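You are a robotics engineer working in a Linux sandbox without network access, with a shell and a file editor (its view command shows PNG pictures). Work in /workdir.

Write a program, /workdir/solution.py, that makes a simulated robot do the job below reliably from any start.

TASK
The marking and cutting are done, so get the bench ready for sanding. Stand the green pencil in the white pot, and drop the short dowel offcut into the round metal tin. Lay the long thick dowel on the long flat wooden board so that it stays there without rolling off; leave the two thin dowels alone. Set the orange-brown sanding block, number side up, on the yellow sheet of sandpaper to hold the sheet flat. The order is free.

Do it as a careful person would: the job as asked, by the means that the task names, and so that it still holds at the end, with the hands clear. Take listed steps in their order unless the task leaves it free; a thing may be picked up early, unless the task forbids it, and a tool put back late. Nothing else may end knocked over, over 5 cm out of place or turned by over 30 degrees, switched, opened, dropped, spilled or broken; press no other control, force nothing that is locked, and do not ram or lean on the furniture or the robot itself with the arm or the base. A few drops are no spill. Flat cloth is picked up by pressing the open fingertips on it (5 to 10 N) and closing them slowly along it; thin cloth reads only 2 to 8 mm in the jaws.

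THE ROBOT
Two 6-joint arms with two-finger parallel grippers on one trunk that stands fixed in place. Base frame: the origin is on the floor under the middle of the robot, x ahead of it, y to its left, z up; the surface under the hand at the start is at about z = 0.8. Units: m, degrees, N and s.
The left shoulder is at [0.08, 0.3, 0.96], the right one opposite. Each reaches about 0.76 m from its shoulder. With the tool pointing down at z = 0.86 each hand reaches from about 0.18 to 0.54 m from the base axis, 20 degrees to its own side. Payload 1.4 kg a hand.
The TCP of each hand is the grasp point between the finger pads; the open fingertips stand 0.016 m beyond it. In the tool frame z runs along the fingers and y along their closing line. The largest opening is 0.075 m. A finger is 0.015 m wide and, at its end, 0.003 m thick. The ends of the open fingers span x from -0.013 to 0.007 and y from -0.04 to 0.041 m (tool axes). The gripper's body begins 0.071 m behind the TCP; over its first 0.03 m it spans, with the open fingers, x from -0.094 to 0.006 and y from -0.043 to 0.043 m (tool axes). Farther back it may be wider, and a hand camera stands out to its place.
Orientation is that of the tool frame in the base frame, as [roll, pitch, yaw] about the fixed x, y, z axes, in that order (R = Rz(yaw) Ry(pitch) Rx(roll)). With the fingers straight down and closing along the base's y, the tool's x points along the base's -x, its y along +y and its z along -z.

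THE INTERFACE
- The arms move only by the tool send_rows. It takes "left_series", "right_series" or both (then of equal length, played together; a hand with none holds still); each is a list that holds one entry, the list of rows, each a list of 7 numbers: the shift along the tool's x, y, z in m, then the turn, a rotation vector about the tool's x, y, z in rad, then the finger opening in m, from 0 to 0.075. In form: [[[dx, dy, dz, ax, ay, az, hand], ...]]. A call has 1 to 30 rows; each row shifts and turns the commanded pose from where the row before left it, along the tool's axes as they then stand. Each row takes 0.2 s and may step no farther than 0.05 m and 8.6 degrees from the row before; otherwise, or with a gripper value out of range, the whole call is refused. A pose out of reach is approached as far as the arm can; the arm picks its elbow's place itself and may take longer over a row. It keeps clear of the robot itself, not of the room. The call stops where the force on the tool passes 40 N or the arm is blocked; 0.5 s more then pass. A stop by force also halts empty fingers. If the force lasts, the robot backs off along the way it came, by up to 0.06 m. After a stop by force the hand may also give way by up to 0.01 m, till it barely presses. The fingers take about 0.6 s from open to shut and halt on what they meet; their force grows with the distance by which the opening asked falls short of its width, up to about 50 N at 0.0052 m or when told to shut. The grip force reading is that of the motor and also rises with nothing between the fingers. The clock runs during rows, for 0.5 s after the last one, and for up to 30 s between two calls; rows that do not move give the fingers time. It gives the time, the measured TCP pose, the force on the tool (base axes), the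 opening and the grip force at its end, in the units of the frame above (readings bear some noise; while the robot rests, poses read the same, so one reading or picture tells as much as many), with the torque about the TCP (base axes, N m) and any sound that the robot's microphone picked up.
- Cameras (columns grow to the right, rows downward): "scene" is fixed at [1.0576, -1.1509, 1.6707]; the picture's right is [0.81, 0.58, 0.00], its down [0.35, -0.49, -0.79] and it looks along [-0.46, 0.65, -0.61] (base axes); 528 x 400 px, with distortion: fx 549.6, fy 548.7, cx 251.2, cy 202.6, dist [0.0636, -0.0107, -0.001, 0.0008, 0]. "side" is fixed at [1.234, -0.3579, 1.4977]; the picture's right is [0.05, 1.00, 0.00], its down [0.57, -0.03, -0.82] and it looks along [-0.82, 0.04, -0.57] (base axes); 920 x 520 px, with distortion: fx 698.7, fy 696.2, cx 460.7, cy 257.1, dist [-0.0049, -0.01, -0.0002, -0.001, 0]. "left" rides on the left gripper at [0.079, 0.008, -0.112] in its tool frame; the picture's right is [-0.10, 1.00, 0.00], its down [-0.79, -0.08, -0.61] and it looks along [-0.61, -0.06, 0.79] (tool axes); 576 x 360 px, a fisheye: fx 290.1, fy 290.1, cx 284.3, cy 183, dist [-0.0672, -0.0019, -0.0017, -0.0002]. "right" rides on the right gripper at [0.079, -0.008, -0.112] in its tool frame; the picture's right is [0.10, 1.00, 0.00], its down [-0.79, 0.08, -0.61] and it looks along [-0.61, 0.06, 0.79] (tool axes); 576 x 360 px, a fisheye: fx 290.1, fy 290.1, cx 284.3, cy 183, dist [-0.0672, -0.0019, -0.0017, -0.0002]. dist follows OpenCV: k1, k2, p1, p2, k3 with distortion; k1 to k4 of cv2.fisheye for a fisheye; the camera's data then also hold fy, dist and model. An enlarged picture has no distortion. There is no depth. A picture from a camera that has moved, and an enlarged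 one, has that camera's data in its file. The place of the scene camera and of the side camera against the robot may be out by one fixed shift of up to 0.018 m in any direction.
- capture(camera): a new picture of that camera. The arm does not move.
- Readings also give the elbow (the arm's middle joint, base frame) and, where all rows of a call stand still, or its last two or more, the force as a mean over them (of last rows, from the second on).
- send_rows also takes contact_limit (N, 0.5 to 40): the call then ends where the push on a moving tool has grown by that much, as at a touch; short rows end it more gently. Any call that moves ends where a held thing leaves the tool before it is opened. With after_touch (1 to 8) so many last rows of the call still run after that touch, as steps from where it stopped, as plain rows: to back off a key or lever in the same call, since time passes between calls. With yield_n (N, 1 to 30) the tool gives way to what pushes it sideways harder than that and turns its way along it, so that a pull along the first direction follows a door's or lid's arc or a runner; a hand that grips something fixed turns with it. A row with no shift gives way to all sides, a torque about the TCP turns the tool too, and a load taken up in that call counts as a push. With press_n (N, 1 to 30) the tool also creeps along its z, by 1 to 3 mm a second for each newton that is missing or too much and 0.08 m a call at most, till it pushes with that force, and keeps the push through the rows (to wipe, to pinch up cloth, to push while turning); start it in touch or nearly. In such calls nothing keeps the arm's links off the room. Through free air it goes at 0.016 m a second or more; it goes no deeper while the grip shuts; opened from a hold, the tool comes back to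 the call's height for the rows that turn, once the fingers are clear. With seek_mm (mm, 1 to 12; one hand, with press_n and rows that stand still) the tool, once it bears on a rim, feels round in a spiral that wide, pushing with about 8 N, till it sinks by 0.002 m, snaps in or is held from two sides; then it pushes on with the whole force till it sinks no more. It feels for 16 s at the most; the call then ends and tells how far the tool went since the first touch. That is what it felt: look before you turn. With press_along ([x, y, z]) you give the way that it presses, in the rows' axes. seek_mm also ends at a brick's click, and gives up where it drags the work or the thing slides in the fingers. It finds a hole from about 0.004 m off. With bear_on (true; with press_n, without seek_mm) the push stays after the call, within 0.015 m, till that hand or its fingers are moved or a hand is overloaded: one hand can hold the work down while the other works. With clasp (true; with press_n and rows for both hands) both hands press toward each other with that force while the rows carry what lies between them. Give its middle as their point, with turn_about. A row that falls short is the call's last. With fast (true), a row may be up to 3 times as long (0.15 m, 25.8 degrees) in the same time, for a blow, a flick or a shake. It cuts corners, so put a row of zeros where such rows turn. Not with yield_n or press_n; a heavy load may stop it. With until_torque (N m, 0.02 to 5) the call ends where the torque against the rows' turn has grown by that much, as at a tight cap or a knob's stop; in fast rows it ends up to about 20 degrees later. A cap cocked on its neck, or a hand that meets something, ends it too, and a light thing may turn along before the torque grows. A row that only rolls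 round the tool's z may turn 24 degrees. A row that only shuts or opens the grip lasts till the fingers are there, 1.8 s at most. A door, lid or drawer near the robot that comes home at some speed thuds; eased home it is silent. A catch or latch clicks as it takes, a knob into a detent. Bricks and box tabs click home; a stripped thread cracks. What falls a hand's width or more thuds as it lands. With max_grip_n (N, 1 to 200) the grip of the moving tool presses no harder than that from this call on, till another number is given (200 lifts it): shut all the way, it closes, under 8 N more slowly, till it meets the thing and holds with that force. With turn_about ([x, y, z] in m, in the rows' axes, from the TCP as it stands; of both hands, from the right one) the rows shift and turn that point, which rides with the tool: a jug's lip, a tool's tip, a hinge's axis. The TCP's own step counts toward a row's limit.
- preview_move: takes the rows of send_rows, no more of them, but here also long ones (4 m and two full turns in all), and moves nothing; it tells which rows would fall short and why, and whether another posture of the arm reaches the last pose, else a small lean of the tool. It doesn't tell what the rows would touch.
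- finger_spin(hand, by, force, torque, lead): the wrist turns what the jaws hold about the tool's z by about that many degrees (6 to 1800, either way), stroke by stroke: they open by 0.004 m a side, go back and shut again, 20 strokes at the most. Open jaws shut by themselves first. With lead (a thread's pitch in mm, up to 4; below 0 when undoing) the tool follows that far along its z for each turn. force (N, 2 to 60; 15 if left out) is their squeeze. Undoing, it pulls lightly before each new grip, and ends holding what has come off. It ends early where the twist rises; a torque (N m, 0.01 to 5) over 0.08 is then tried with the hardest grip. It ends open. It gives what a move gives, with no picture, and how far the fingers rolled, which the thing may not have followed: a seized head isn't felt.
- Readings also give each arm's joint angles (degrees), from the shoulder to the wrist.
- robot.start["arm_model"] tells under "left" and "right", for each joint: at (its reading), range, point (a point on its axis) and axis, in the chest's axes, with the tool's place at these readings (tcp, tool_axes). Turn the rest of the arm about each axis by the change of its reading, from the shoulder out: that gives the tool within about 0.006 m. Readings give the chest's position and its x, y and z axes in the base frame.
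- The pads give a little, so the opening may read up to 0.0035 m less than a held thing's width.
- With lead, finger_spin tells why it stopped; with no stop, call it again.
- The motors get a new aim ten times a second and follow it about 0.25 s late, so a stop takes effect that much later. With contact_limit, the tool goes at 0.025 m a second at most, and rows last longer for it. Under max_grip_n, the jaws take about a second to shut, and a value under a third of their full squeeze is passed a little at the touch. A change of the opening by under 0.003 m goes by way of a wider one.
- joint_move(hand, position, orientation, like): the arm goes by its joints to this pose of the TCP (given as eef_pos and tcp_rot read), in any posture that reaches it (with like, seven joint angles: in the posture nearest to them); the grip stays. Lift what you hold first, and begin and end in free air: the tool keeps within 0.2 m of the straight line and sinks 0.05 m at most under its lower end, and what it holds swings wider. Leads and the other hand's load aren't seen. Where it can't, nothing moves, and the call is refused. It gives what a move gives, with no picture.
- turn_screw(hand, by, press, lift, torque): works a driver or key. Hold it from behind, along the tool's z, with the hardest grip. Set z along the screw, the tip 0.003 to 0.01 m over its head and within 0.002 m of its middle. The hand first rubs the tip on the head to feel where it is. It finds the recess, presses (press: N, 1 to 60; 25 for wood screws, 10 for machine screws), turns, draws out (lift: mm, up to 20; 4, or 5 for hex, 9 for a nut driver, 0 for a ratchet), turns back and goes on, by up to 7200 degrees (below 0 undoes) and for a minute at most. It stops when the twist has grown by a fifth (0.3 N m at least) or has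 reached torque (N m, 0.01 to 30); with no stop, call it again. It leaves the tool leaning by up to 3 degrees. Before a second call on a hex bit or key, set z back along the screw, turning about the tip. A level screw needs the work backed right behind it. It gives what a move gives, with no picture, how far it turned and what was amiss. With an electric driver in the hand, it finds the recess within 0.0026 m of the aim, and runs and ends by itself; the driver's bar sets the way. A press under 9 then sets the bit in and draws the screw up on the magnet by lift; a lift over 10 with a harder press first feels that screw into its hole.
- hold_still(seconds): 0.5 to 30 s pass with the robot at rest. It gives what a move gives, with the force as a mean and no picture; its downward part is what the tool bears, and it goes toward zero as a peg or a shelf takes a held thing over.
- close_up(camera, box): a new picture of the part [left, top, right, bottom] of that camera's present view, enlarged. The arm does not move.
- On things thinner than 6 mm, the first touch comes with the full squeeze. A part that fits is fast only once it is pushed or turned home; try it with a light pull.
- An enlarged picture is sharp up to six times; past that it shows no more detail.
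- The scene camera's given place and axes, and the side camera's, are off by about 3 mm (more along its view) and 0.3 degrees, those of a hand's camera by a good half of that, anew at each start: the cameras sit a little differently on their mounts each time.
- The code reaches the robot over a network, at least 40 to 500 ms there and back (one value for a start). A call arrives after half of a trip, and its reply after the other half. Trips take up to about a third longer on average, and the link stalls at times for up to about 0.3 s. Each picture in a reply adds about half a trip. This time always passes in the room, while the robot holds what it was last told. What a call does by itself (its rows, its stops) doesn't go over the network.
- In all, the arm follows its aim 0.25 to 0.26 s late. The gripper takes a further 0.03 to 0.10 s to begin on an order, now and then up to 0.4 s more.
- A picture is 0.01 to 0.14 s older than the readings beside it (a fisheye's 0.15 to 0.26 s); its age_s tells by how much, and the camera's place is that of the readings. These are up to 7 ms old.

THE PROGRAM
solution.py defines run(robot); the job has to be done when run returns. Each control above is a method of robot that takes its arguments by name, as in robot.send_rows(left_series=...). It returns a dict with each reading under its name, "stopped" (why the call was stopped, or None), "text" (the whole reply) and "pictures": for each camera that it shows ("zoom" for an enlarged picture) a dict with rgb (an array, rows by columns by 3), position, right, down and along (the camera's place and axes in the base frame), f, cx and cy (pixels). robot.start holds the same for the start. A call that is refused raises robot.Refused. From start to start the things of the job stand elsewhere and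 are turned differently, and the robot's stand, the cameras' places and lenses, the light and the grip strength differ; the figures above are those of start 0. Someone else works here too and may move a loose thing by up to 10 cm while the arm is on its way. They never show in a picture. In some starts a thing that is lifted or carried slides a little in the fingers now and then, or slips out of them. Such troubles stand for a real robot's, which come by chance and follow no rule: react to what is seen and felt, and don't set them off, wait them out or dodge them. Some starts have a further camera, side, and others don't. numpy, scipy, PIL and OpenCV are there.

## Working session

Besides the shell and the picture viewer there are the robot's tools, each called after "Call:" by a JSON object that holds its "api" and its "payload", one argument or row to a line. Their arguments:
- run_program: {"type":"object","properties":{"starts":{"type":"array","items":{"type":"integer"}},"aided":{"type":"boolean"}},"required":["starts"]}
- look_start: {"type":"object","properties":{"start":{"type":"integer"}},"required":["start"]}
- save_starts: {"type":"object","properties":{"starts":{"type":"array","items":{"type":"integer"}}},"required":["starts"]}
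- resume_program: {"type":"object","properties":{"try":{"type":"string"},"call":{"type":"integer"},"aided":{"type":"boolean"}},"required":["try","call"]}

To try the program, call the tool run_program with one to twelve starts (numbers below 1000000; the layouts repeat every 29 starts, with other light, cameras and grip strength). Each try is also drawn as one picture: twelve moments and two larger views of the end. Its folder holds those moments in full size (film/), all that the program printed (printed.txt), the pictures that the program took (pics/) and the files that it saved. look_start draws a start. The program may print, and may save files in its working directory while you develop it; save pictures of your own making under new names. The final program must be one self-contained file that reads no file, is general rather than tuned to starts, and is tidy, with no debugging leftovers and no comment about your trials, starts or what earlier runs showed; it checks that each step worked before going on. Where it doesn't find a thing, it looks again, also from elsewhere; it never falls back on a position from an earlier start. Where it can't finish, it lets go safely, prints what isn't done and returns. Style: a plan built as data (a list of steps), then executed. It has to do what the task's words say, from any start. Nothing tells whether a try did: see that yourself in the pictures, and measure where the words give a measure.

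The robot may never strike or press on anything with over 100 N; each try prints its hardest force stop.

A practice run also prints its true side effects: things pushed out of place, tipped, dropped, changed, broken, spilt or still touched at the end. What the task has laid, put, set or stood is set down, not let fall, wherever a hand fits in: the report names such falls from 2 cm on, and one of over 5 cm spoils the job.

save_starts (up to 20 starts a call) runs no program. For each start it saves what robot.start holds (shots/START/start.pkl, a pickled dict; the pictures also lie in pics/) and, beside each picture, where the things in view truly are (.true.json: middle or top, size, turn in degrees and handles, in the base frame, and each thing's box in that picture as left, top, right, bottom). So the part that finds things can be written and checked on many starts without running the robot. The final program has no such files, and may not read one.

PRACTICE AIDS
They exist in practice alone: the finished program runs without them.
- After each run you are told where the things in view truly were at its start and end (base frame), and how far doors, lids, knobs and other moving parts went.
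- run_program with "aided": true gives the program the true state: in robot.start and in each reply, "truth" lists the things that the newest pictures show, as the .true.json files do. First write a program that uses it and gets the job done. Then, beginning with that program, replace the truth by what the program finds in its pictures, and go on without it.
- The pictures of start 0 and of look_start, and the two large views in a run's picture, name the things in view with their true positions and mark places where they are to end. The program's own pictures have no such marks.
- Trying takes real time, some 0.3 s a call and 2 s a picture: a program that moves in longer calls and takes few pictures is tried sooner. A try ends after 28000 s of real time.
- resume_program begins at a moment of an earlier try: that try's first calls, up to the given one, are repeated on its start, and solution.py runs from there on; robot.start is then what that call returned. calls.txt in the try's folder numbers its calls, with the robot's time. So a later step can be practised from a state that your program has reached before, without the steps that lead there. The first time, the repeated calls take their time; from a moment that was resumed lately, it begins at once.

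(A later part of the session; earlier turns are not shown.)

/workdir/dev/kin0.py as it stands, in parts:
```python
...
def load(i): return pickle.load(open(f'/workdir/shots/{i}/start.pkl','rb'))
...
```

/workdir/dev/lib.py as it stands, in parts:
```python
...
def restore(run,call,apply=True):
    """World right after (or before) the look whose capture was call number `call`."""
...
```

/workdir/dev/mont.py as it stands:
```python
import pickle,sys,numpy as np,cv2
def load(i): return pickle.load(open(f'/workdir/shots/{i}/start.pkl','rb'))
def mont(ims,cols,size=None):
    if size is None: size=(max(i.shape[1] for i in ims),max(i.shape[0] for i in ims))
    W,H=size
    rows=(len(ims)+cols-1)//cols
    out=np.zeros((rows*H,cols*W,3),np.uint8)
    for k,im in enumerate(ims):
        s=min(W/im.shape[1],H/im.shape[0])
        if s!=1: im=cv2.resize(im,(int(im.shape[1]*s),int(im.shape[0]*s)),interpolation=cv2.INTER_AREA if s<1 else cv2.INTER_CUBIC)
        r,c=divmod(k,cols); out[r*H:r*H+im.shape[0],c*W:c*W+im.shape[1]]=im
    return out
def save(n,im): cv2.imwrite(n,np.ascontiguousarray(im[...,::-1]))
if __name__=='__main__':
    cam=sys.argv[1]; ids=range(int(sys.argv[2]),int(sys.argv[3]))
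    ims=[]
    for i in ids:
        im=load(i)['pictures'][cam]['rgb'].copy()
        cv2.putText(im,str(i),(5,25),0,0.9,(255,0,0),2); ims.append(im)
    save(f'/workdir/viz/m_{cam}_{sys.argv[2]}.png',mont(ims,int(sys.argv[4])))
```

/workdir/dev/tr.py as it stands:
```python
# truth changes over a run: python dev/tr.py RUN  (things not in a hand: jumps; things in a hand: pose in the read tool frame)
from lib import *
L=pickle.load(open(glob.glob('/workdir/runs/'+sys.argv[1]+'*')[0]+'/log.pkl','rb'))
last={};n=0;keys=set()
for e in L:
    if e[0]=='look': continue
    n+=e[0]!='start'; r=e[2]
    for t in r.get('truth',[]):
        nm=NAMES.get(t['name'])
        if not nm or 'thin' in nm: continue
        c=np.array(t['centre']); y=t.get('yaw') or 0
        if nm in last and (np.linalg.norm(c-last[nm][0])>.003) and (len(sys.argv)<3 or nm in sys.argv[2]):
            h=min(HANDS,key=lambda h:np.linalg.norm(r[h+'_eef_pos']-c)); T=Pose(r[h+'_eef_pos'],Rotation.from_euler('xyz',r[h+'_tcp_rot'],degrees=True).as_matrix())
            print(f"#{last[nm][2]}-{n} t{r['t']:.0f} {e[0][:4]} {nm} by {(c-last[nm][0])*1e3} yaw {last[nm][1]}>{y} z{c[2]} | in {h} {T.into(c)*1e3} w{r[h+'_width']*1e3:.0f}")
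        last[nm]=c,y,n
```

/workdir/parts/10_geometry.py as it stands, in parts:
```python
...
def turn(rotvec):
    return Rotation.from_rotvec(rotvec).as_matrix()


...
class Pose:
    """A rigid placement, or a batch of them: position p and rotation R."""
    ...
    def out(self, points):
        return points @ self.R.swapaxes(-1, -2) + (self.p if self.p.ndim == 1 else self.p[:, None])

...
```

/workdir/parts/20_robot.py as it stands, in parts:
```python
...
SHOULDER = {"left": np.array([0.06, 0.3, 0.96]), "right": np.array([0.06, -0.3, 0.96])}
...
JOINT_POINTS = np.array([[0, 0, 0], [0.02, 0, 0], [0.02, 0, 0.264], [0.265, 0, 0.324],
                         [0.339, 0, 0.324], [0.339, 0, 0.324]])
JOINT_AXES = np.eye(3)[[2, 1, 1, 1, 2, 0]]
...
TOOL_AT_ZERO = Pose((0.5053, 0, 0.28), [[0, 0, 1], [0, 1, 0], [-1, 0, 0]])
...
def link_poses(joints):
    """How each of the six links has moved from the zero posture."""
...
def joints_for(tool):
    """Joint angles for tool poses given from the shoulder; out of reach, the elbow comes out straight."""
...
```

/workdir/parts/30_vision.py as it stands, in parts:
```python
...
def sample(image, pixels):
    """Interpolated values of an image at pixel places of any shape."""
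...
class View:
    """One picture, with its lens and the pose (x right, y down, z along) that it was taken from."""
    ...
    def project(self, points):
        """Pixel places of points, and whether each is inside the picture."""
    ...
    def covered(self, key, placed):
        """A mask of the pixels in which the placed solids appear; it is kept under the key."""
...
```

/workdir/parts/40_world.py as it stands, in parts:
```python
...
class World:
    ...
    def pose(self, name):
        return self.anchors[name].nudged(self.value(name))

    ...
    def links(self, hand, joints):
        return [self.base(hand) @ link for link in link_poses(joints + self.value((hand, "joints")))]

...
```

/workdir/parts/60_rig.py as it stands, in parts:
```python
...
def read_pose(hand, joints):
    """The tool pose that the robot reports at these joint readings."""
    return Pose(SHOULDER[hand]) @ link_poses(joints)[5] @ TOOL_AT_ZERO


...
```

```bash
cd /workdir && export OPENBLAS_NUM_THREADS=1; for r in 007_start60 007_start63 007_start66 007_start69 007_start71 007_start72 006_start0 006_start1 006_start3 006_start4; do echo $r; python3 dev/tr.py $r block,sheet | awk '/w6[6-9]|w7[0-9]/||/sheet/{if(p)print p; print; p=""; next}{p=$0}' | tail -4; done; python3 - <<'EOF'
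import pickle
L=pickle.load(open('/workdir/runs/007_start65/log.pkl','rb'))
L=[e for e in L if e[0]!='look']
print(L[113][2]['pictures'].keys(), L[113][1])
EOF
sed -n 110,116p runs/007_start65/calls.txt | cut -c1-200
```

```text
007_start60
007_start63
#116-117 t247 send sheet by [-5.  2.  0.] yaw 0>0 z0.8 | in left [29.9 17.  22.7] w64
#117-118 t249 send block by [-2.  1.  2.] yaw -31.0>-31.0 z0.818 | in left [25.  19.   2.5] w64
#121-122 t260 send block by [1. 5. 0.] yaw -31.0>-34.0 z0.816 | in left [22.4 19.5 38.1] w73
#121-122 t260 send sheet by [2. 4. 0.] yaw 0>0 z0.8 | in left [22.8 14.6 60.5] w73
007_start66
#113-114 t209 send block by [ 2. -3.  5.] yaw 158.0>158.0 z0.822 | in left [20.  12.7 -2.1] w63
#115-116 t213 send block by [ 0. -1. -6.] yaw 158.0>159.0 z0.816 | in left [21.9 11.8 -1.3] w69
007_start69
#111-112 t225 send block by [ 2.  1. -9.] yaw 11.0>11.0 z0.85 | in right [-13.3  -2.6  22.3] w63
#113-114 t229 send block by [  9.   3. -34.] yaw 11.0>14.0 z0.816 | in right [15.6 -3.3 46.8] w69
007_start71
#56-57 t114 send block by [-52.  35.   0.] yaw 31.0>33.0 z0.816 | in right [57.3 54.4 52.8] w74
#87-88 t156 send block by [ 1.  0. -8.] yaw 10.0>10.0 z0.819 | in right [-13.7  -1.6  16.2] w63
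#89-90 t159 send block by [ 0.  0. -3.] yaw 10.0>10.0 z0.816 | in right [-12.4  -1.9  18.2] w69
007_start72
006_start0
006_start1
006_start3
#100-101 t181 send block by [-1.  0. -3.] yaw 10.0>10.0 z0.819 | in right [-0.9  2.2  1. ] w63
#102-103 t184 send block by [ 0.  0. -3.] yaw 10.0>10.0 z0.816 | in right [0.4 2.3 3.4] w70
006_start4
#109-110 t210 send block by [ 1.  1. -7.] yaw 10.0>10.0 z0.818 | in right [ 5.4 -2.4  4.9] w63
#114-115 t217 send block by [ 1. -1. -3.] yaw 10.0>11.0 z0.816 | in right [ 1.1 -2.   6.3] w68
dict_keys([]) {'right_series': [[[0.0, 0.0, 0.0, 0.0, 0.0, 0.0, 0.06375], [0.0, 0.0, 0.0, 0.0, 0.0, 0.0, 0.0645], [0.0, 0.0, 0.0, 0.0, 0.0, 0.0, 0.06525], [0.0, 0.0, 0.0, 0.0, 0.0, 0.0, 0.066], [0.0, 0.0, 0.0, 0.0, 0.0, 0.0, 0.06675], [0.0, 0.0, 0.0, 0.0, 0.0, 0.0, 0.0675], [0.0, 0.0, 0.0, 0.0, 0.0, 0.0, 0.06825], [0.0, 0.0, 0.0, 0.0, 0.0, 0.0, 0.069], [0.0, 0.0, 0.0, 0.0, 0.0, 0.0, 0.069], [0.0, 0.0, 0.0, 0.0, 0.0, 0.0, 0.069], [0.0, 0.0, 0.0, 0.0, 0.0, 0.0, 0.069], [0.0, 0.0, 0.0, 0.0, 0.0, 0.0, 0.069]]]}
110 222.8 s send_rows
111 224.7 s send_rows
112 225.1 s capture
113 229.1 s send_rows
114 231.7 s send_rows
115 234.6 s send_rows
116 234.9 s capture
```

```bash
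cd /workdir && cp solution.py /tmp/keep.py && cat > solution.py <<'EOF'
import numpy as np
def show(r,l):
    T={t['name']:t for t in r['truth']}
    b=T.get('coarse sanding block',{}); s=T.get('sandpaper sheet',{})
    print(l,r['t'],r['right_width'],r['right_grasp_force'],b.get('centre'),b.get('yaw'),np.round(s.get('own_corners'),3)[:,2].tolist(),s.get('centre'))
def run(robot):
    show(robot.start,'s')
    r=robot.send_rows(right_series=[[[0,0,0,0,0,0,0.0]]*3]); show(r,'hold')
    r=robot.send_rows(right_series=[[[0,0,0,0,0,0,0.072]]*3]); show(r,'open')
    r=robot.hold_still(seconds=2); show(r,'wait')
EOF
```

```text
(no output)
```

Call:
{"api": "resume_program", "payload": {
  "try": "007_start65",
  "call": 112,
  "aided": true
}}

```text
start 65: the program ran to its end; ended at 232 s after 3 calls; force stops 0; side effects: none; picture: runs/008_start65/film.png
truly, at the start (base frame, m): pencil middle [0.484, -0.411, 0.804], turned 74.0 degrees; pen pot middle [0.549, -0.708, 0.85], turned 169.0 degrees; dowel end middle [0.536, -0.529, 0.815], turned 25.0 degrees; scrap tin middle [0.593, -0.436, 0.835], turned 179.0 degrees; thick four-spot dowel middle [0.4, -0.43, 0.816], turned 90.0 degrees; backer board top top [0.281, -0.432, 0.838], turned 93.0 degrees; coarse sanding block middle [0.496, 0.008, 0.816], turned 11.0 degrees; sandpaper sheet middle [0.52, -0.21, 0.8], its own corners [[0.599, -0.254, 0.8], [0.579, -0.141, 0.8], [0.441, -0.165, 0.8], [0.461, -0.279, 0.8]], 100% lying open; sander switch middle [0.401, 0.407, 0.887], slid to 0.0 (shut 0.0, open 0.016); palm sander middle [0.365, 0.424, 0.867], turned 164.0 degrees; tape measure middle [0.29, 0.22, 0.833], turned 110.0 degrees; battery pack middle [0.289, 0.468, 0.885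], turned 162.0 degrees; backer board middle [0.281, -0.432, 0.819], turned 93.0 degrees; fine sanding block middle [0.65, 0.23, 0.816], turned 82.0 degrees; cordless drill middle [0.349, -0.958, 0.936], turned -62.0 degrees; battery pack middle [0.348, -0.956, 0.823], turned -62.0 degrees
truly, at the end (base frame, m): pencil middle [0.484, -0.411, 0.804], turned 74.0 degrees; pen pot middle [0.549, -0.708, 0.85], turned 169.0 degrees; dowel end middle [0.597, -0.462, 0.819], turned 33.0 degrees; scrap tin middle [0.593, -0.436, 0.835], turned 179.0 degrees; thick four-spot dowel middle [0.282, -0.424, 0.854], turned 93.0 degrees; backer board top top [0.281, -0.432, 0.838], turned 93.0 degrees; coarse sanding block middle [0.52, -0.208, 0.816], turned 10.0 degrees; sandpaper sheet middle [0.52, -0.21, 0.8], its own corners [[0.599, -0.255, 0.8], [0.579, -0.141, 0.8], [0.441, -0.165, 0.801], [0.461, -0.279, 0.8]], 100% lying open; sander switch middle [0.401, 0.407, 0.887], slid to 0.0 (shut 0.0, open 0.016); thin dowel middle [0.697, -0.34, 0.808], turned 90.0 degrees; battery pack middle [0.289, 0.468, 0.885], turned 162.0 degrees; tape measure middle [0.29, 0.22, 0.833], turned 110.0 degrees; palm sander middle [0.365, 0.424, 0.867], turned 164.0 degrees; thin dowel middle [0.736, -0.37, 0.808], turned 90.0 degrees; backer board middle [0.281, -0.432, 0.819], turned 93.0 degrees; fine sanding block middle [0.65, 0.23, 0.816], turned 82.0 degrees
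truly, parts that move: sander switch slides from 0 (shut) to 16 (open) mm: 0 at the start, 0 to 0 on the way, 0 at the end; drill direction switch slides from -6 (shut) to 6 (open) mm: 6 at the start, 6 to 6 on the way, 6 at the end
s 225.1 0.063 50.1 [0.52, -0.208, 0.818] 10.0 [0.8, 0.8, 0.8, 0.8] [0.52, -0.21, 0.8]
hold 226.7 0.063 49.6 [0.52, -0.208, 0.818] 10.0 [0.8, 0.8, 0.8, 0.8] [0.52, -0.21, 0.8]
open 228.8 0.072 0.2 [0.52, -0.208, 0.816] 10.0 [0.8, 0.8, 0.801, 0.8] [0.52, -0.21, 0.8]
wait 231.6 0.072 0.0 [0.52, -0.208, 0.816] 10.0 [0.8, 0.8, 0.801, 0.8] [0.52, -0.21, 0.8]
```

```bash
cd /workdir && cat > solution.py <<'EOF'
import numpy as np
def show(r,l):
    T={t['name']:t for t in r['truth']}
    b=T.get('coarse sanding block',{}); s=T.get('sandpaper sheet',{})
    print(l,r['t'],r['right_width'],r['right_grasp_force'],b.get('centre'),b.get('yaw'),s.get('centre'))
def run(robot):
    r=robot.send_rows(right_series=[[[0,0,0,0,0,0,w] for w in [0.06375,0.0645,0.06525,0.066,0.06675,0.0675,0.06825,0.069,0.069,0.069,0.069,0.069]]]); show(r,'ramp')
    r=robot.hold_still(seconds=2); show(r,'wait')
EOF
```

```text
(no output)
```

Call:
{"api": "resume_program", "payload": {
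  "try": "007_start65",
  "call": 112,
  "aided": true
}}

```text
start 65: the program ran to its end; ended at 232 s after 2 calls; force stops 0; side effects: none; picture: runs/009_start65/film.png
truly, at the start (base frame, m): pencil middle [0.484, -0.411, 0.804], turned 74.0 degrees; pen pot middle [0.549, -0.708, 0.85], turned 169.0 degrees; dowel end middle [0.536, -0.529, 0.815], turned 25.0 degrees; scrap tin middle [0.593, -0.436, 0.835], turned 179.0 degrees; thick four-spot dowel middle [0.4, -0.43, 0.816], turned 90.0 degrees; backer board top top [0.281, -0.432, 0.838], turned 93.0 degrees; coarse sanding block middle [0.496, 0.008, 0.816], turned 11.0 degrees; sandpaper sheet middle [0.52, -0.21, 0.8], its own corners [[0.599, -0.254, 0.8], [0.579, -0.141, 0.8], [0.441, -0.165, 0.8], [0.461, -0.279, 0.8]], 100% lying open; sander switch middle [0.401, 0.407, 0.887], slid to 0.0 (shut 0.0, open 0.016); palm sander middle [0.365, 0.424, 0.867], turned 164.0 degrees; tape measure middle [0.29, 0.22, 0.833], turned 110.0 degrees; battery pack middle [0.289, 0.468, 0.885], turned 162.0 degrees; backer board middle [0.281, -0.432, 0.819], turned 93.0 degrees; fine sanding block middle [0.65, 0.23, 0.816], turned 82.0 degrees; cordless drill middle [0.349, -0.958, 0.936], turned -62.0 degrees; battery pack middle [0.348, -0.956, 0.823], turned -62.0 degrees
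truly, at the end (base frame, m): pencil middle [0.484, -0.411, 0.804], turned 74.0 degrees; pen pot middle [0.549, -0.708, 0.85], turned 169.0 degrees; dowel end middle [0.597, -0.462, 0.819], turned 33.0 degrees; scrap tin middle [0.593, -0.436, 0.835], turned 179.0 degrees; thick four-spot dowel middle [0.282, -0.424, 0.854], turned 93.0 degrees; backer board top top [0.281, -0.432, 0.838], turned 93.0 degrees; coarse sanding block middle [0.514, -0.21, 0.816], turned 6.0 degrees; sandpaper sheet middle [0.521, -0.211, 0.8], its own corners [[0.601, -0.253, 0.8], [0.578, -0.141, 0.8], [0.441, -0.17, 0.8], [0.464, -0.282, 0.8]], 100% lying open; thin dowel middle [0.697, -0.34, 0.808], turned 90.0 degrees; battery pack middle [0.289, 0.468, 0.885], turned 162.0 degrees; tape measure middle [0.29, 0.22, 0.833], turned 110.0 degrees; palm sander middle [0.365, 0.424, 0.867], turned 164.0 degrees; thin dowel middle [0.736, -0.37, 0.808], turned 90.0 degrees; backer board middle [0.281, -0.432, 0.819], turned 93.0 degrees; fine sanding block middle [0.65, 0.23, 0.816], turned 82.0 degrees
truly, parts that move: sander switch slides from 0 (shut) to 16 (open) mm: 0 at the start, 0 to 0 on the way, 0 at the end
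ramp 228.7 0.0691 0.0 [0.514, -0.21, 0.816] 6.0 [0.521, -0.211, 0.8]
wait 231.5 0.0691 0.2 [0.514, -0.21, 0.816] 6.0 [0.521, -0.211, 0.8]
```

```bash
cd /workdir && export OPENBLAS_NUM_THREADS=1; for r in 72 69 71; do echo $r; python3 dev/tr.py 007_start$r pencil | awk '{k=$(NF-3)+0; print}' | sed 's/yaw.*|/|/' | awk '{s=$0; sub(/.*in right \[/,"",s); split(s,a," "); d=(a[1]-x)^2+(a[2]-y)^2+(a[3]-z)^2; if(d>16)print; x=a[1];y=a[2];z=a[3]}'; done; python3 - <<'EOF'
import sys; sys.path.insert(0,'dev')
import cv2
from mont import mont,save
ims=[cv2.imread(f'runs/007_start{r}/v{n:03d}.jpg')[...,::-1] for r,n in [(72,144),(72,145),(69,147),(69,148),(71,121),(71,122)]]
save('viz/a.png',mont(ims,3,(512,320)))
EOF
```

```text
72
#135-136 t272 send pencil by [ 0.  0. 32.] | in right [38.9 -7.6 13.8] w6
#137-138 t280 send pencil by [  69. -184.  193.] | in right [ 29.4 -11.5   4.1] w6
#142-143 t291 send pencil by [-1.  4. -2.] | in right [26.6 -8.1  1.9] w6
#146-147 t297 send pencil by [-1. -4. 11.] | in right [ 27.6 -14.6   3.7] w6
#154-155 t314 send pencil by [ 12. -12. -21.] | in right [44.8 -9.9 20.9] w13
69
#119-120 t243 send pencil by [-67.  15.   0.] | in right [43.9 23.8 45.8] w24
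#142-143 t275 send pencil by [-5.  1. 29.] | in right [43.1  4.1  6.5] w6
#144-145 t282 send pencil by [ 128. -132.  202.] | in right [48.4  7.2  2.9] w5
#145-146 t286 send pencil by [  9. -38. -10.] | in right [49.6  4.6 -0.9] w5
#153-154 t296 send pencil by [-15.   8.   7.] | in right [50.8  0.8  1. ] w5
#166-167 t318 send pencil by [  7. -10. -14.] | in right [67.2  0.7  9.6] w13
71
#116-117 t196 send pencil by [-4.  1. 19.] | in right [-35.4   4.6  29.8] w6
#118-119 t204 send pencil by [-26. -78. 124.] | in right [-35.3  -3.3  35.2] w6
#119-120 t209 send pencil by [ -34. -109.   52.] | in right [-44.8  -2.6  38. ] w5
#123-124 t219 send pencil by [-81. 238.  38.] | in right [-37.5  -2.9  30.2] w5
#126-127 t227 send pencil by [  57.  -23. -205.] | in right [-40.4 -22.3 240.9] w24Traceback (most recent call last):
  File "/workdir/dev/tr.py", line 13, in <module>
    h=min(HANDS,key=lambda h:np.linalg.norm(r[h+'_eef_pos']-c)); T=Pose(r[h+'_eef_pos'],Rotation.from_euler('xyz',r[h+'_tcp_rot'],degrees=True).as_matrix())
  File "/workdir/dev/tr.py", line 13, in <lambda>
    h=min(HANDS,key=lambda h:np.linalg.norm(r[h+'_eef_pos']-c)); T=Pose(r[h+'_eef_pos'],Rotation.from_euler('xyz',r[h+'_tcp_rot'],degrees=True).as_matrix())
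                                            ~^^^^^^^^^^^^^^
KeyError: 'right_eef_pos'
```

View /workdir/viz/a.png

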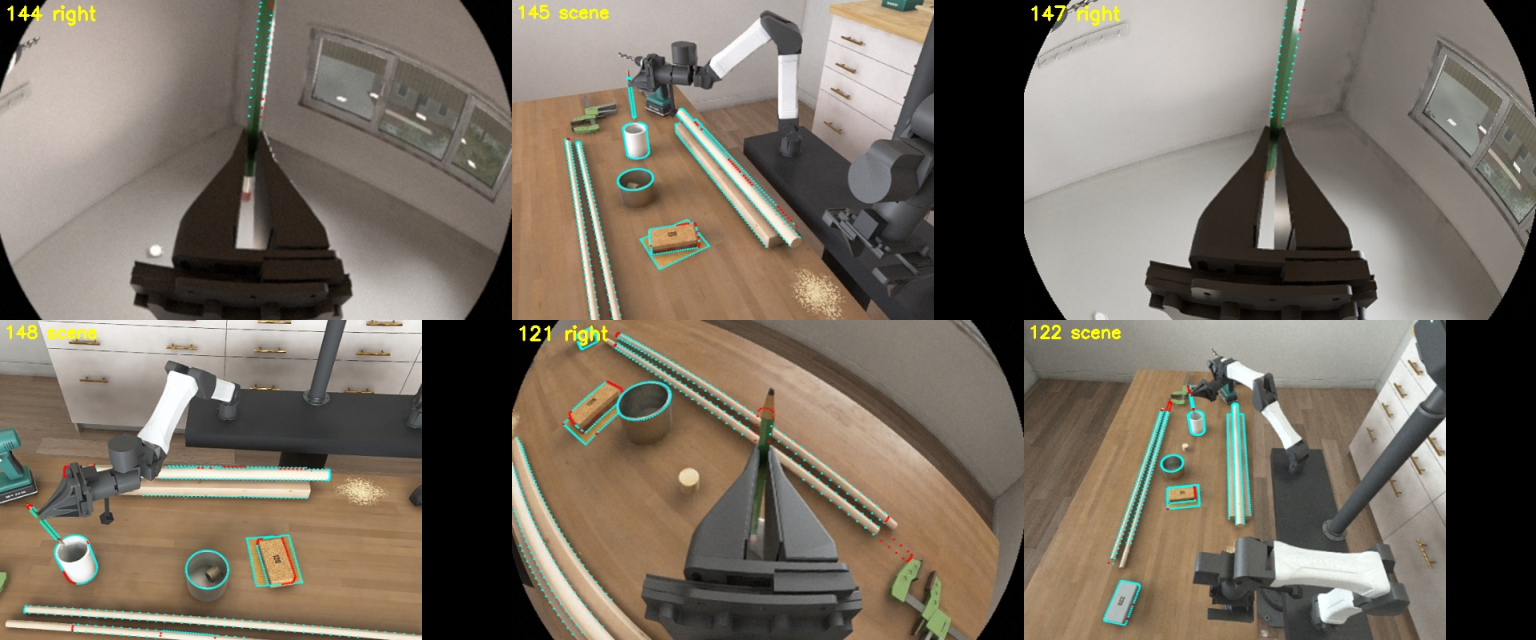

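```bash
cd /workdir && export OPENBLAS_NUM_THREADS=1; grep -v "settle\|travel\|jaws" runs/007_start71/trace.txt | head -9 | cut -c1-210; echo;  grep -v "settle\|travel\|jaws" runs/007_start63/trace.txt | sed -n 15,24p | cut -c1-150; grep -B6 "do not get" runs/007_start68/trace.txt | cut -c1-170; python3 - <<'EOF'
import sys; sys.path.insert(0,'dev')
import cv2
from mont import mont,save
ims=[cv2.imread(f'runs/007_start{r}/v{n:03d}.jpg')[...,::-1] for r,n in [(71,5),(71,6),(63,51)]]
save('viz/a.png',mont(ims,3,(528,340)))
EOF
```

```text
#5 t9 scene 6.1s 999-9999-99 moved ['board', 'dowel', 'thin dowel', 'pot', 'tin', 'block', 'sheet', 'grey block', 'offcut'] pot[ 2.2 -7.9 -0. ] offcut[   5.  -238.5    0. ] tin[2.9 4.9 0. ] block[-0.8  6.   0. 
#6 t9 side 1.3s 999-8999990 moved ['pencil'] pencil[-5.9 -0.1 -0. ] offcut[   3.7 -241.5    0. ]
#8 t20 left 2.2s 999-9-9999- moved [] pencil[-5.6  0.1 -0. ] offcut[   4.5 -243.4    0. ]
#10 t25 left 1.3s 997---99-8- moved [] pencil[-5.6  0.1 -0. ] offcut[   4.5 -243.2    0. ]
#13 t32 right 2.4s 998-7899-9- moved [] pencil[-5.6  0.3 -0. ] offcut[   4.7 -243.4    0. ]
#15 t37 right 2.0s 999859-99-- moved ['other thin dowel'] pencil[-5.6  0.2 -0. ] offcut[   4.7 -243.7    0. ]
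#17 t44 right 1.3s 9996-99999- moved [] pencil[-5.8  0.9 -0. ] offcut[   4.5 -243.8    0. ]
#19 t48 scene 1.6s 99999999699 moved [] pencil[-5.8  0.8 -0. ] offcut[   4.  -242.3   -0. ]
#22 t57 right 0.7s 9998-9-89-- moved [] pencil[-5.7  0.6 -0. ] offcut[   4.  -242.2   -0. ]

#42 t100 right 0.3s 978---999-- moved [] pencil[-1.3 -5.  -0. ] | dowel in hand [-0.3  1.3  7.8] ax -0 w 31.4
#46 t110 right 0.4s 999--8-99-- moved [] pencil[-1.3 -5.  -0. ]
#47 t110 scene 0.9s 989-89999-8 moved [] pencil[-1.1 -5.1 -0. ]
#51 JUMP right offcut 70 
#51 t123 right 0.9s --5-36----6 moved ['offcut'] pencil[-1.2 -5.1 -0. ] offcut[ 54.1 -45.1   0. ]
TROUBLE drop the offcut into the tin: the offcut cannot be gripped where it is
#55 JUMP scene offcut 70 
#55 t133 scene 1.0s 989-89999-8 moved ['offcut'] pencil[-1.  -5.3 -0. ]
#58 t142 right 0.9s --5-35----6 moved [] pencil[-1.  -5.2 -0. ]
#61 t147 right 0.9s --4-27----4 moved [] pencil[-1.  -5.2 -0. ]
#63 t118 right 0.9s --748-----6 moved ['pot'] pencil[ 0.2  5.8 -0. ] pot[ 1.9 -5.7  0. ]
#66 settle x3 to [ 624.  -505.6  858.9] err [ -8.    2.1 -14.1] first [-5.6  3.2 -6.9] lead [-0.   1.4  0.2] F [ 5.7 -1.6  1.2]
#67 t123 right 0.6s --146-----6 moved [] pencil[ 0.2  5.8 -0. ] pot[ 2.2 -5.8  0. ]
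#68 settle x1 to [ 625.6 -507.3  849.5] err [ 6.3 -1.8 11.5] first [ 6.3 -1.8 11.5] lead [ 0.7  1.1 -3.7] F [-7.8  2.3 -0.5]
#70 settle x2 to [ 628.2 -510.3  833.7] err [-1.7  0.4 -0.5] first [-2.1  2.6 -2.8] lead [ 1.  -1.9 -1.4] F [-7.  2. -1.]
#71 settle x1 to [ 630.3 -512.8  821.1] err [ 7.2 -3.1 10.9] first [ 7.2 -3.1 10.9] lead [ -3.4   0.2 -11.3] F [0.3 0.7 1.7]
TROUBLE drop the offcut into the tin: the fingers do not get down round the offcut
```

View /workdir/viz/a.png

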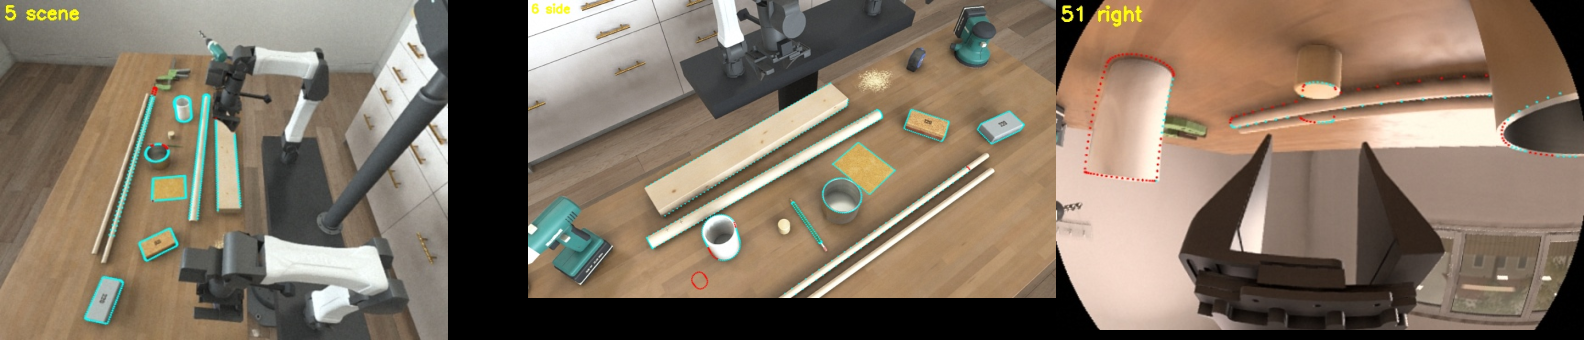

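```bash
cd /workdir && cat > dev/fr2.py <<'EOF'
from lib import *
def series(run,hand='right'):
    L=[e for e in pickle.load(open(glob.glob('/workdir/runs/'+run+'*')[0]+'/log.pkl','rb')) if e[0]!='look']
    rd=lambda r:Pose(np.array(r[hand+'_eef_pos'])-SHOULDER[hand],Rotation.from_euler('xyz',r[hand+'_tcp_rot'],degrees=True).as_matrix())
    T=rd(L[0][2]); q0=joints_for(T); out=[]
    for n,e in enumerate(L):
        rows=e[1].get(hand+'_series')
        if not rows or hand+'_eef_pos' not in e[2]: continue
        A=[]
        for r in rows[0]:
            T=T@Pose(r[:3],turn(r[3:6])); A.append(joints_for(T))
        q=joints_for(rd(e[2])); out.append((n,np.degrees(A),np.degrees(q0),np.degrees(q))); q0=q
    return out
if __name__=='__main__':
    np.set_printoptions(precision=2)
    if len(sys.argv)>2:
        pa=None
        for n,A,q0,q in series(sys.argv[1]):
            if int(sys.argv[2])<=n<=int(sys.argv[3]): print(n,len(A),'q',q[1:4].round(0),'daim',(A[-1]-pa)[1:4],'dq',(q-q0)[1:4],'lead',(A[-1]-q)[1:4])
            pa=A[-1]
    else:
      for run in sys.argv[1].split(','):
        S=series(run); o=run
        for j in range(6):
            up=[A[-1,j]-q[j] for n,A,q0,q in S if q[j]-q0[j]>.15 and len(A)>2 and A[-1,j]>=A[-3,j]]; dn=[A[-1,j]-q[j] for n,A,q0,q in S if q[j]-q0[j]<-.15 and len(A)>2 and A[-1,j]<=A[-3,j]]
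            o+=f' | {np.median(up):+.2f}±{np.std(up):.2f} {np.median(dn):+.2f}±{np.std(dn):.2f}'
        print(o)
EOF
export OPENBLAS_NUM_THREADS=1; python3 dev/fr2.py 007_start68 60 71; python3 dev/fr2.py 007_start60,007_start63,007_start65,007_start66,007_start68,007_start69,007_start71,007_start72
```

```text
60 3 q [-2. 24. 64.] daim [0. 0. 0.] dq [-0.07  0.    0.08] lead [-0.51 -0.84  0.63]
61 30 q [ 60. -51.  48.] daim [ 62.85 -74.13 -16.81] dq [ 61.98 -75.3  -15.83] lead [ 0.36  0.33 -0.35]
62 3 q [ 61. -53.  48.] daim [ 0.75 -0.91 -0.2 ] dq [ 1.18 -2.15  0.3 ] lead [-0.06  1.57 -0.85]
64 6 q [ 63. -49.  45.] daim [ 1.8   3.52 -3.44] dq [ 1.47  4.15 -3.41] lead [ 0.27  0.94 -0.88]
65 3 q [ 63. -51.  44.] daim [ 0.33 -2.83 -0.03] dq [ 0.13 -2.28 -0.63] lead [ 0.47  0.39 -0.28]
66 3 q [ 63. -49.  45.] daim [0.2  1.65 1.4 ] dq [0.64 2.18 0.85] lead [ 0.03 -0.14  0.28]
68 4 q [ 64. -52.  44.] daim [ 0.52 -2.48 -2.39] dq [ 0.41 -3.14 -1.47] lead [ 0.14  0.53 -0.65]
69 6 q [ 65. -49.  41.] daim [ 1.91  2.93 -2.07] dq [ 1.5   3.08 -2.45] lead [ 0.54  0.38 -0.26]
70 2 q [ 65. -49.  41.] daim [ 0.41 -2.35  1.15] dq [-0.05 -0.32  0.13] lead [ 1.   -1.65  0.76]
71 4 q [ 68. -54.  41.] daim [ 2.08 -1.25 -1.87] dq [ 2.82 -4.61 -0.04] lead [ 0.27  1.71 -1.07]
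007_start60 | +0.08±0.09 -0.34±0.20 | +0.85±0.31 -0.40±0.44 | -0.19±0.58 -0.73±0.58 | +0.49±0.42 +0.10±0.36 | +0.14±0.24 -0.15±0.30 | -0.00±0.20 -0.26±0.19
007_start63 | +0.36±0.17 -0.14±0.16 | +0.84±0.55 -0.40±0.46 | -0.04±0.48 -0.54±0.59 | +0.07±0.31 -0.12±0.36 | -0.02±0.29 -0.43±0.37 | +0.44±0.24 -0.09±0.24
007_start65 | +0.26±0.19 -0.17±0.14 | +0.52±0.32 -0.81±0.35 | -0.04±0.36 -0.86±0.44 | +0.64±0.37 +0.08±0.31 | +0.16±0.35 -0.11±0.24 | +0.20±0.20 -0.25±0.15
007_start66 | +0.23±0.12 -0.18±0.11 | +0.77±0.37 -0.59±0.41 | +0.02±0.38 -0.74±0.57 | +0.33±0.51 -0.00±0.35 | +0.10±0.28 -0.32±0.33 | +0.26±0.21 -0.14±0.21
007_start68 | +0.30±0.17 -0.07±0.16 | +0.52±0.48 -0.75±0.41 | +0.15±0.59 -0.40±0.94 | +0.48±0.48 -0.27±0.53 | +0.23±0.20 -0.25±0.25 | +0.24±0.20 -0.02±0.16
007_start69 | +0.22±0.18 -0.19±0.14 | +0.79±0.30 -0.61±0.57 | -0.14±0.71 -0.91±0.57 | +0.39±0.41 -0.13±0.52 | +0.18±0.27 -0.35±0.24 | +0.33±0.17 -0.15±0.22
007_start71 | +0.23±0.17 -0.21±0.13 | +0.45±0.48 -1.10±0.47 | +0.47±0.63 -0.24±0.60 | +0.23±0.35 -0.28±0.57 | +0.12±0.35 -0.14±0.22 | +0.18±0.21 -0.15±0.18
007_start72 | +0.17±0.13 -0.22±0.11 | +0.60±0.26 -0.67±0.35 | +0.35±0.29 -0.31±0.55 | +0.07±0.35 -0.43±0.28 | +0.18±0.23 -0.17±0.30 | +0.12±0.18 -0.11±0.22
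```

```bash
cd /workdir && cat > /tmp/a.py <<'EOF'
import sys; sys.path.insert(0,'/workdir/dev')
from fr2 import *
np.set_printoptions(precision=2)
L=[e for e in pickle.load(open('runs/007_start68/log.pkl','rb')) if e[0]!='look']
for n,A,q0,q in series('007_start68'):
    if n in(60,61,62,64,65,66,68,70,71): print(n,q,L[n][2]['right_joint angles'],A[:,2][-4:],L[n][2]['t'])
im=np.full((500,1200,3),255,np.uint8)
for k,j in enumerate((1,2,3)):
    cv2.line(im,(k*400,250),(k*400+390,250),(0,0,0))
    for y in (-2,-1,1,2): cv2.line(im,(k*400,250-y*100),(k*400+390,250-y*100),(200,200,200))
    for run in glob.glob('runs/007*'):
        for n,A,q0,q in series(run[5:]):
            d=q[j]-q0[j]
            if abs(d)>.3 and len(A)<12 and abs(d)<10: cv2.circle(im,(int(k*400+(q[2]+70)*3),int(250-100*(A[-1,j]-q[j]))),2,(255,0,0) if d>0 else (0,0,255),-1)
save('viz/a.png',im)
EOF
export OPENBLAS_NUM_THREADS=1; python3 /tmp/a.py
```

```text
60 [  -8.65   -1.92   24.48   63.93   -1.25 -101.14] [-8.6, -1.9, 0.0, 114.4, 64.0, 91.3, -101.1] [23.64 23.64 23.64] 109.5
61 [-16.83  60.06 -50.82  48.1  -18.25  27.12] [-16.8, 59.9, 0.0, 39.5, 47.9, 108.2, 27.1] [-45.83 -47.8  -49.36 -50.49] 116.2
62 [-16.95  61.24 -52.97  48.41 -18.86  28.78] [-16.9, 61.3, 0.0, 36.9, 48.5, 108.9, 28.8] [-51.17 -51.4  -51.4 ] 117.5
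64 [-17.17  62.71 -48.81  45.   -18.91  28.8 ] [-17.2, 62.6, 0.0, 41.4, 44.9, 108.9, 28.8] [-48.59 -48.09 -47.87 -47.87] 120.4
65 [-17.48  62.84 -51.09  44.37 -18.74  28.87] [-17.5, 62.9, 0.0, 38.8, 44.4, 108.8, 28.9] [-49.82 -50.7  -50.7 ] 121.7
66 [-17.33  63.47 -48.92  45.21 -18.96  28.86] [-17.3, 63.4, 0.0, 41.1, 45.1, 109.0, 28.9] [-49.64 -49.05 -49.05] 122.9
68 [-17.36  63.89 -52.06  43.75 -18.84  28.61] [-17.4, 63.9, 0.0, 37.9, 43.8, 108.8, 28.6] [-50.56 -51.09 -51.53 -51.53] 125.2
70 [-17.69  65.34 -49.3   41.43 -18.52  28.46] [-17.7, 65.3, 0.0, 40.8, 41.3, 108.6, 28.5] [-50.95 -50.95] 128.1
71 [-17.91  68.16 -53.91  41.39 -18.47  28.13] [-17.9, 68.2, 0.0, 36.0, 41.4, 108.5, 28.1] [-51.3  -51.78 -52.2  -52.2 ] 129.5
```

View /workdir/viz/a.png

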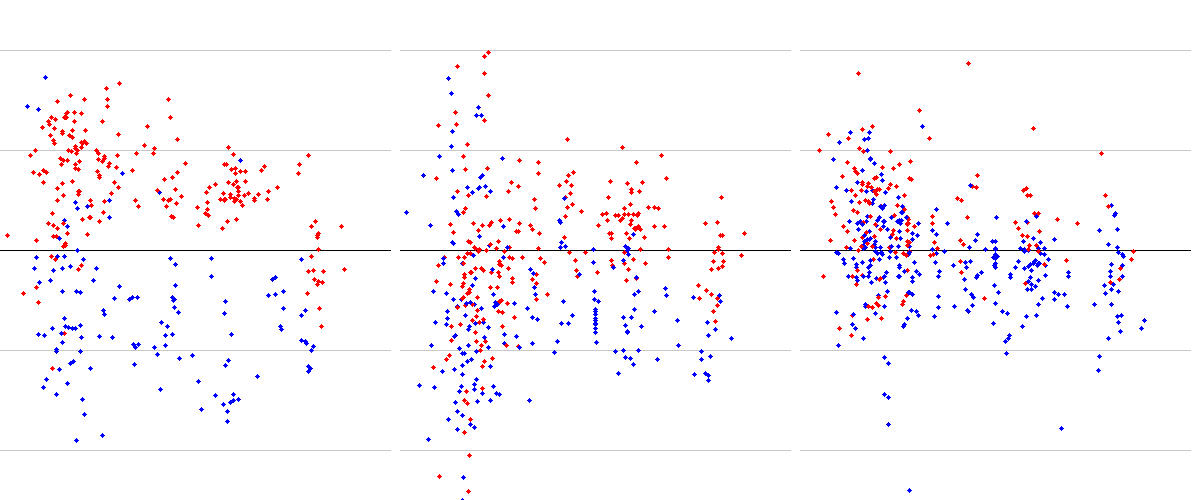

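```bash
cd /workdir && cat > /tmp/a.py <<'EOF'
import sys; sys.path.insert(0,'/workdir/dev')
from fr2 import *
np.set_printoptions(precision=2)
def data(run):
    L=[e for e in pickle.load(open(f'runs/{run}/log.pkl','rb')) if e[0]!='look']; D=[]
    for n,A,q0,q in series(run):
        r=L[n][2]; links=link_poses(np.radians(q)); T=links[5]@TOOL_AT_ZERO
        F,M=np.array(r['right_force']),np.array(r['right_ft_torque'])
        tau=np.array([(l.R@JOINT_AXES[k])@(np.cross(T.p-l.out(JOINT_POINTS[k]),F)+M) for k,l in enumerate(links)])
        D.append((n,A[-1]-q,-tau,q-q0,q,r['right_grasp_force']))
    return D
im=np.full((400,1200,3),255,np.uint8)
for run in ['007_start68','007_start63','007_start66']:
  D=data(run)
  for n,l,t,dq,q,g in D:
    if run=='007_start68' and 60<=n<=71: print(n,'lead',l[1:4],'tau',t[1:4],'dq',dq[1:4])
    for k,j in enumerate((1,2,3)):
        if abs(dq[j])>.3 and g<5: cv2.circle(im,(int(k*400+200+l[j]*90),int(200-t[j]*(100,100,300)[k])),2,(255,0,0) if dq[j]>0 else (0,0,255),-1)
for k in range(3): cv2.line(im,(k*400+200,0),(k*400+200,400),(0,0,0)); cv2.line(im,(k*400,200),(k*400+390,200),(0,0,0))
save('viz/a.png',im)
EOF
export OPENBLAS_NUM_THREADS=1; python3 /tmp/a.py
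```

```text
60 lead [-0.51 -0.84  0.63] tau [-0.48 -0.6  -0.06] dq [-0.07  0.    0.08]
61 lead [ 0.36  0.33 -0.35] tau [-1.02 -2.36 -2.47] dq [ 61.98 -75.3  -15.83]
62 lead [-0.06  1.57 -0.85] tau [1.05 1.03 0.69] dq [ 1.18 -2.15  0.3 ]
64 lead [ 0.27  0.94 -0.88] tau [-0.11 -0.83 -1.  ] dq [ 1.47  4.15 -3.41]
65 lead [ 0.47  0.39 -0.28] tau [-0.91 -1.81 -1.78] dq [ 0.13 -2.28 -0.63]
66 lead [ 0.03 -0.14  0.28] tau [1.29 1.7  1.38] dq [0.64 2.18 0.85]
68 lead [ 0.14  0.53 -0.65] tau [-1.06 -1.89 -1.83] dq [ 0.41 -3.14 -1.47]
69 lead [ 0.54  0.38 -0.26] tau [1.65 1.34 0.71] dq [ 1.5   3.08 -2.45]
70 lead [ 1.   -1.65  0.76] tau [-1.46 -2.02 -1.7 ] dq [-0.05 -0.32  0.13]
71 lead [ 0.27  1.71 -1.07] tau [1.   0.59 0.16] dq [ 2.82 -4.61 -0.04]
```

View /workdir/viz/a.png

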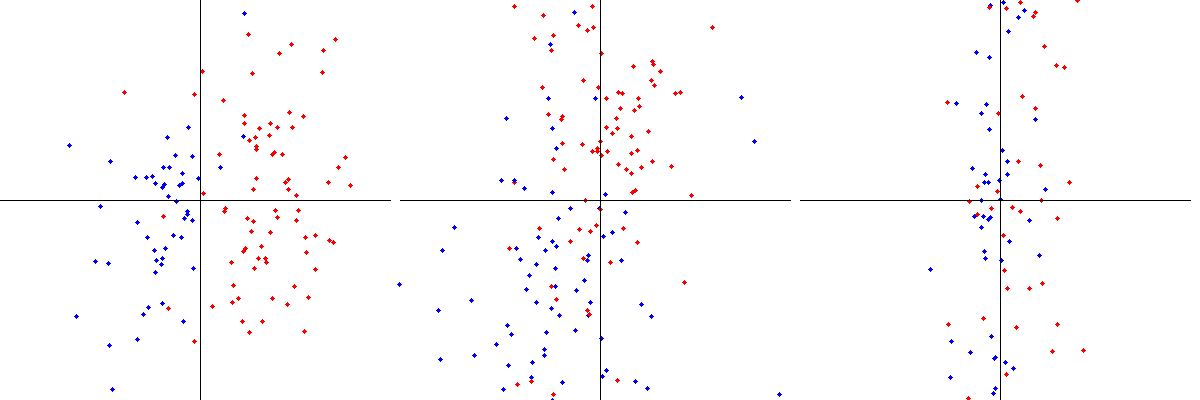

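```bash
cd /workdir && cat > /tmp/a.py <<'EOF'
import sys; sys.path.insert(0,'/workdir/dev')
from fr2 import *
np.set_printoptions(precision=2)
for run in sorted(glob.glob('runs/007*'))+['runs/006_start3']:
    L=[e for e in pickle.load(open(f'{run}/log.pkl','rb')) if e[0]!='look']
    X=[];Y=[];E=[];s=np.zeros(6);sc=np.zeros(3); XC=[]
    for n,A,q0,q in series(run[5:]):
        T=read_pose('right',np.radians(q)); Ta=read_pose('right',np.radians(A[-1])); lead=(Ta.p-T.p)*1e3
        J=np.array([(read_pose('right',np.radians(q+np.eye(6)[j]*.01)).p-T.p)*1e5 for j in range(6)]).T
        dq=q-q0 if len(A)<8 else A[-1]-A[-4]
        s=np.clip(s+dq/.15,-1,1); sc=np.clip(sc+J@dq/.8,-1,1)
        if abs(q-q0).max()<.2 or q[2]>0: continue
        X.append(np.c_[J[:,:4]*s[:4],J[:,1:4]]); XC.append(np.c_[np.diag(sc),np.eye(3)]); Y.append(lead)
    X=np.vstack(X);XC=np.vstack(XC);Y=np.concatenate(Y); c=np.linalg.lstsq(X,Y,rcond=None)[0]; r=(Y-X@c).reshape(-1,3); c2=np.linalg.lstsq(XC,Y,rcond=None)[0]; r2=(Y-XC@c2).reshape(-1,3)
    print(run[5:],c,'res',r.std(0),'raw',Y.reshape(-1,3).std(0),'| cart',c2[:3],r2.std(0))
EOF
export OPENBLAS_NUM_THREADS=1; python3 /tmp/a.py
```

```text
007_start60 [ 0.13  0.62  0.15  0.15 -0.49  0.97 -1.04] res [1.48 0.99 4.16] raw [2.08 1.46 6.48] | cart [0.33 1.17 3.6 ] [2.06 1.05 5.59]
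007_start63 [ 0.15  0.56  0.26  0.01  0.03 -0.09 -0.21] res [1.45 0.9  4.11] raw [1.64 1.43 5.86] | cart [0.27 1.4  3.87] [1.62 0.9  4.73]
007_start65 [ 0.15  0.66  0.31  0.17 -0.47 -0.   -0.08] res [1.03 0.94 3.3 ] raw [1.81 1.25 6.06] | cart [0.45 0.43 4.32] [1.76 1.2  4.5 ]
007_start66 [ 0.18  0.74  0.2   0.08  0.23 -0.71  0.56] res [2.02 1.06 4.31] raw [2.09 1.34 7.11] | cart [0.33 0.93 4.02] [2.07 1.15 6.12]
007_start68 [ 0.11  0.59  0.02  0.07  0.38 -0.87  0.53] res [2.26 1.42 4.8 ] raw [2.52 1.7  6.93] | cart [0.19 0.73 3.44] [2.52 1.58 6.12]
007_start69 [ 0.16  0.67  0.15  0.06 -0.2   0.05 -0.28] res [1.27 1.2  4.  ] raw [1.53 1.68 6.78] | cart [0.2  1.09 4.27] [1.52 1.42 5.42]
007_start71 [ 0.21  0.64  0.1   0.09  0.16 -0.71  0.77] res [1.62 1.23 4.59] raw [2.08 1.3  6.7 ] | cart [0.4  0.54 3.62] [2.04 1.22 5.82]
007_start72 [ 0.17  0.62  0.39  0.2  -0.58  0.8  -0.84] res [1.11 0.98 3.82] raw [1.91 1.29 5.9 ] | cart [0.48 1.   3.39] [1.86 0.96 4.91]
006_start3 [ 0.18  0.74  0.38  0.12 -0.7   1.05 -1.05] res [1.53 1.09 3.82] raw [1.92 1.65 6.33] | cart [0.28 0.65 3.47] [1.9  1.56 5.47]
```

```bash
cd /workdir && cat > /tmp/a.py <<'EOF'
import sys; sys.path.insert(0,'/workdir/dev')
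from lib import *
out={}
for run in sorted(glob.glob('runs/007*')):
    L=pickle.load(open(f'{run}/log.pkl','rb'))
    looks=[(k,e) for k,e in enumerate(L) if e[0]=='look']
    for k,e in looks[2:7]+looks[-5:]:
        w,v,*_=restore(run[5:],e[1]['call'])
        v.masks={}
        out[run[-2:],e[1]['call']]=dict(cam=v.camera,pic=L[k-1][2]['pictures'][v.camera],pose=(v.pose.p,v.pose.R),bs=w.bench_shades[v.camera],an={n:(w.pose(n).p,w.pose(n).R) for n in w.anchors},inside=dict(w.inside),seen=v.seen,robot=v.covered('robot',v.robot_parts))
pickle.dump(out,open('/tmp/vess.pkl','wb'))
EOF
export OPENBLAS_NUM_THREADS=1; python3 /tmp/a.py; cat > /tmp/b.py <<'EOF'
import sys; sys.path.insert(0,'/workdir/dev')
from lib import *
D=pickle.load(open('/tmp/vess.pkl','rb')); ims=[]
for run in sorted({k[0] for k in D}):
    ks=[k for k in D if k[0]==run]
    for k in [ks[2],ks[3]]+ks[5:]:
        d=D[k]; v=View(d['cam'],d['pic']); v.pose=Pose(*d['pose']); P=Pose(*d['an']['tin'])
        g=np.stack(np.meshgrid(np.linspace(-.055,.055,80),np.linspace(-.055,.055,80),.035),-1)[:,:,0]
        px,ok=v.project(P.p+g); ims.append(np.clip(sample(v.rgb,px)*1.3,0,255).astype(np.uint8)*ok[...,None])
save('viz/a.png',mont(ims,14,(80,80)))
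EOF
python3 /tmp/b.py
```

```text
(no output)
```

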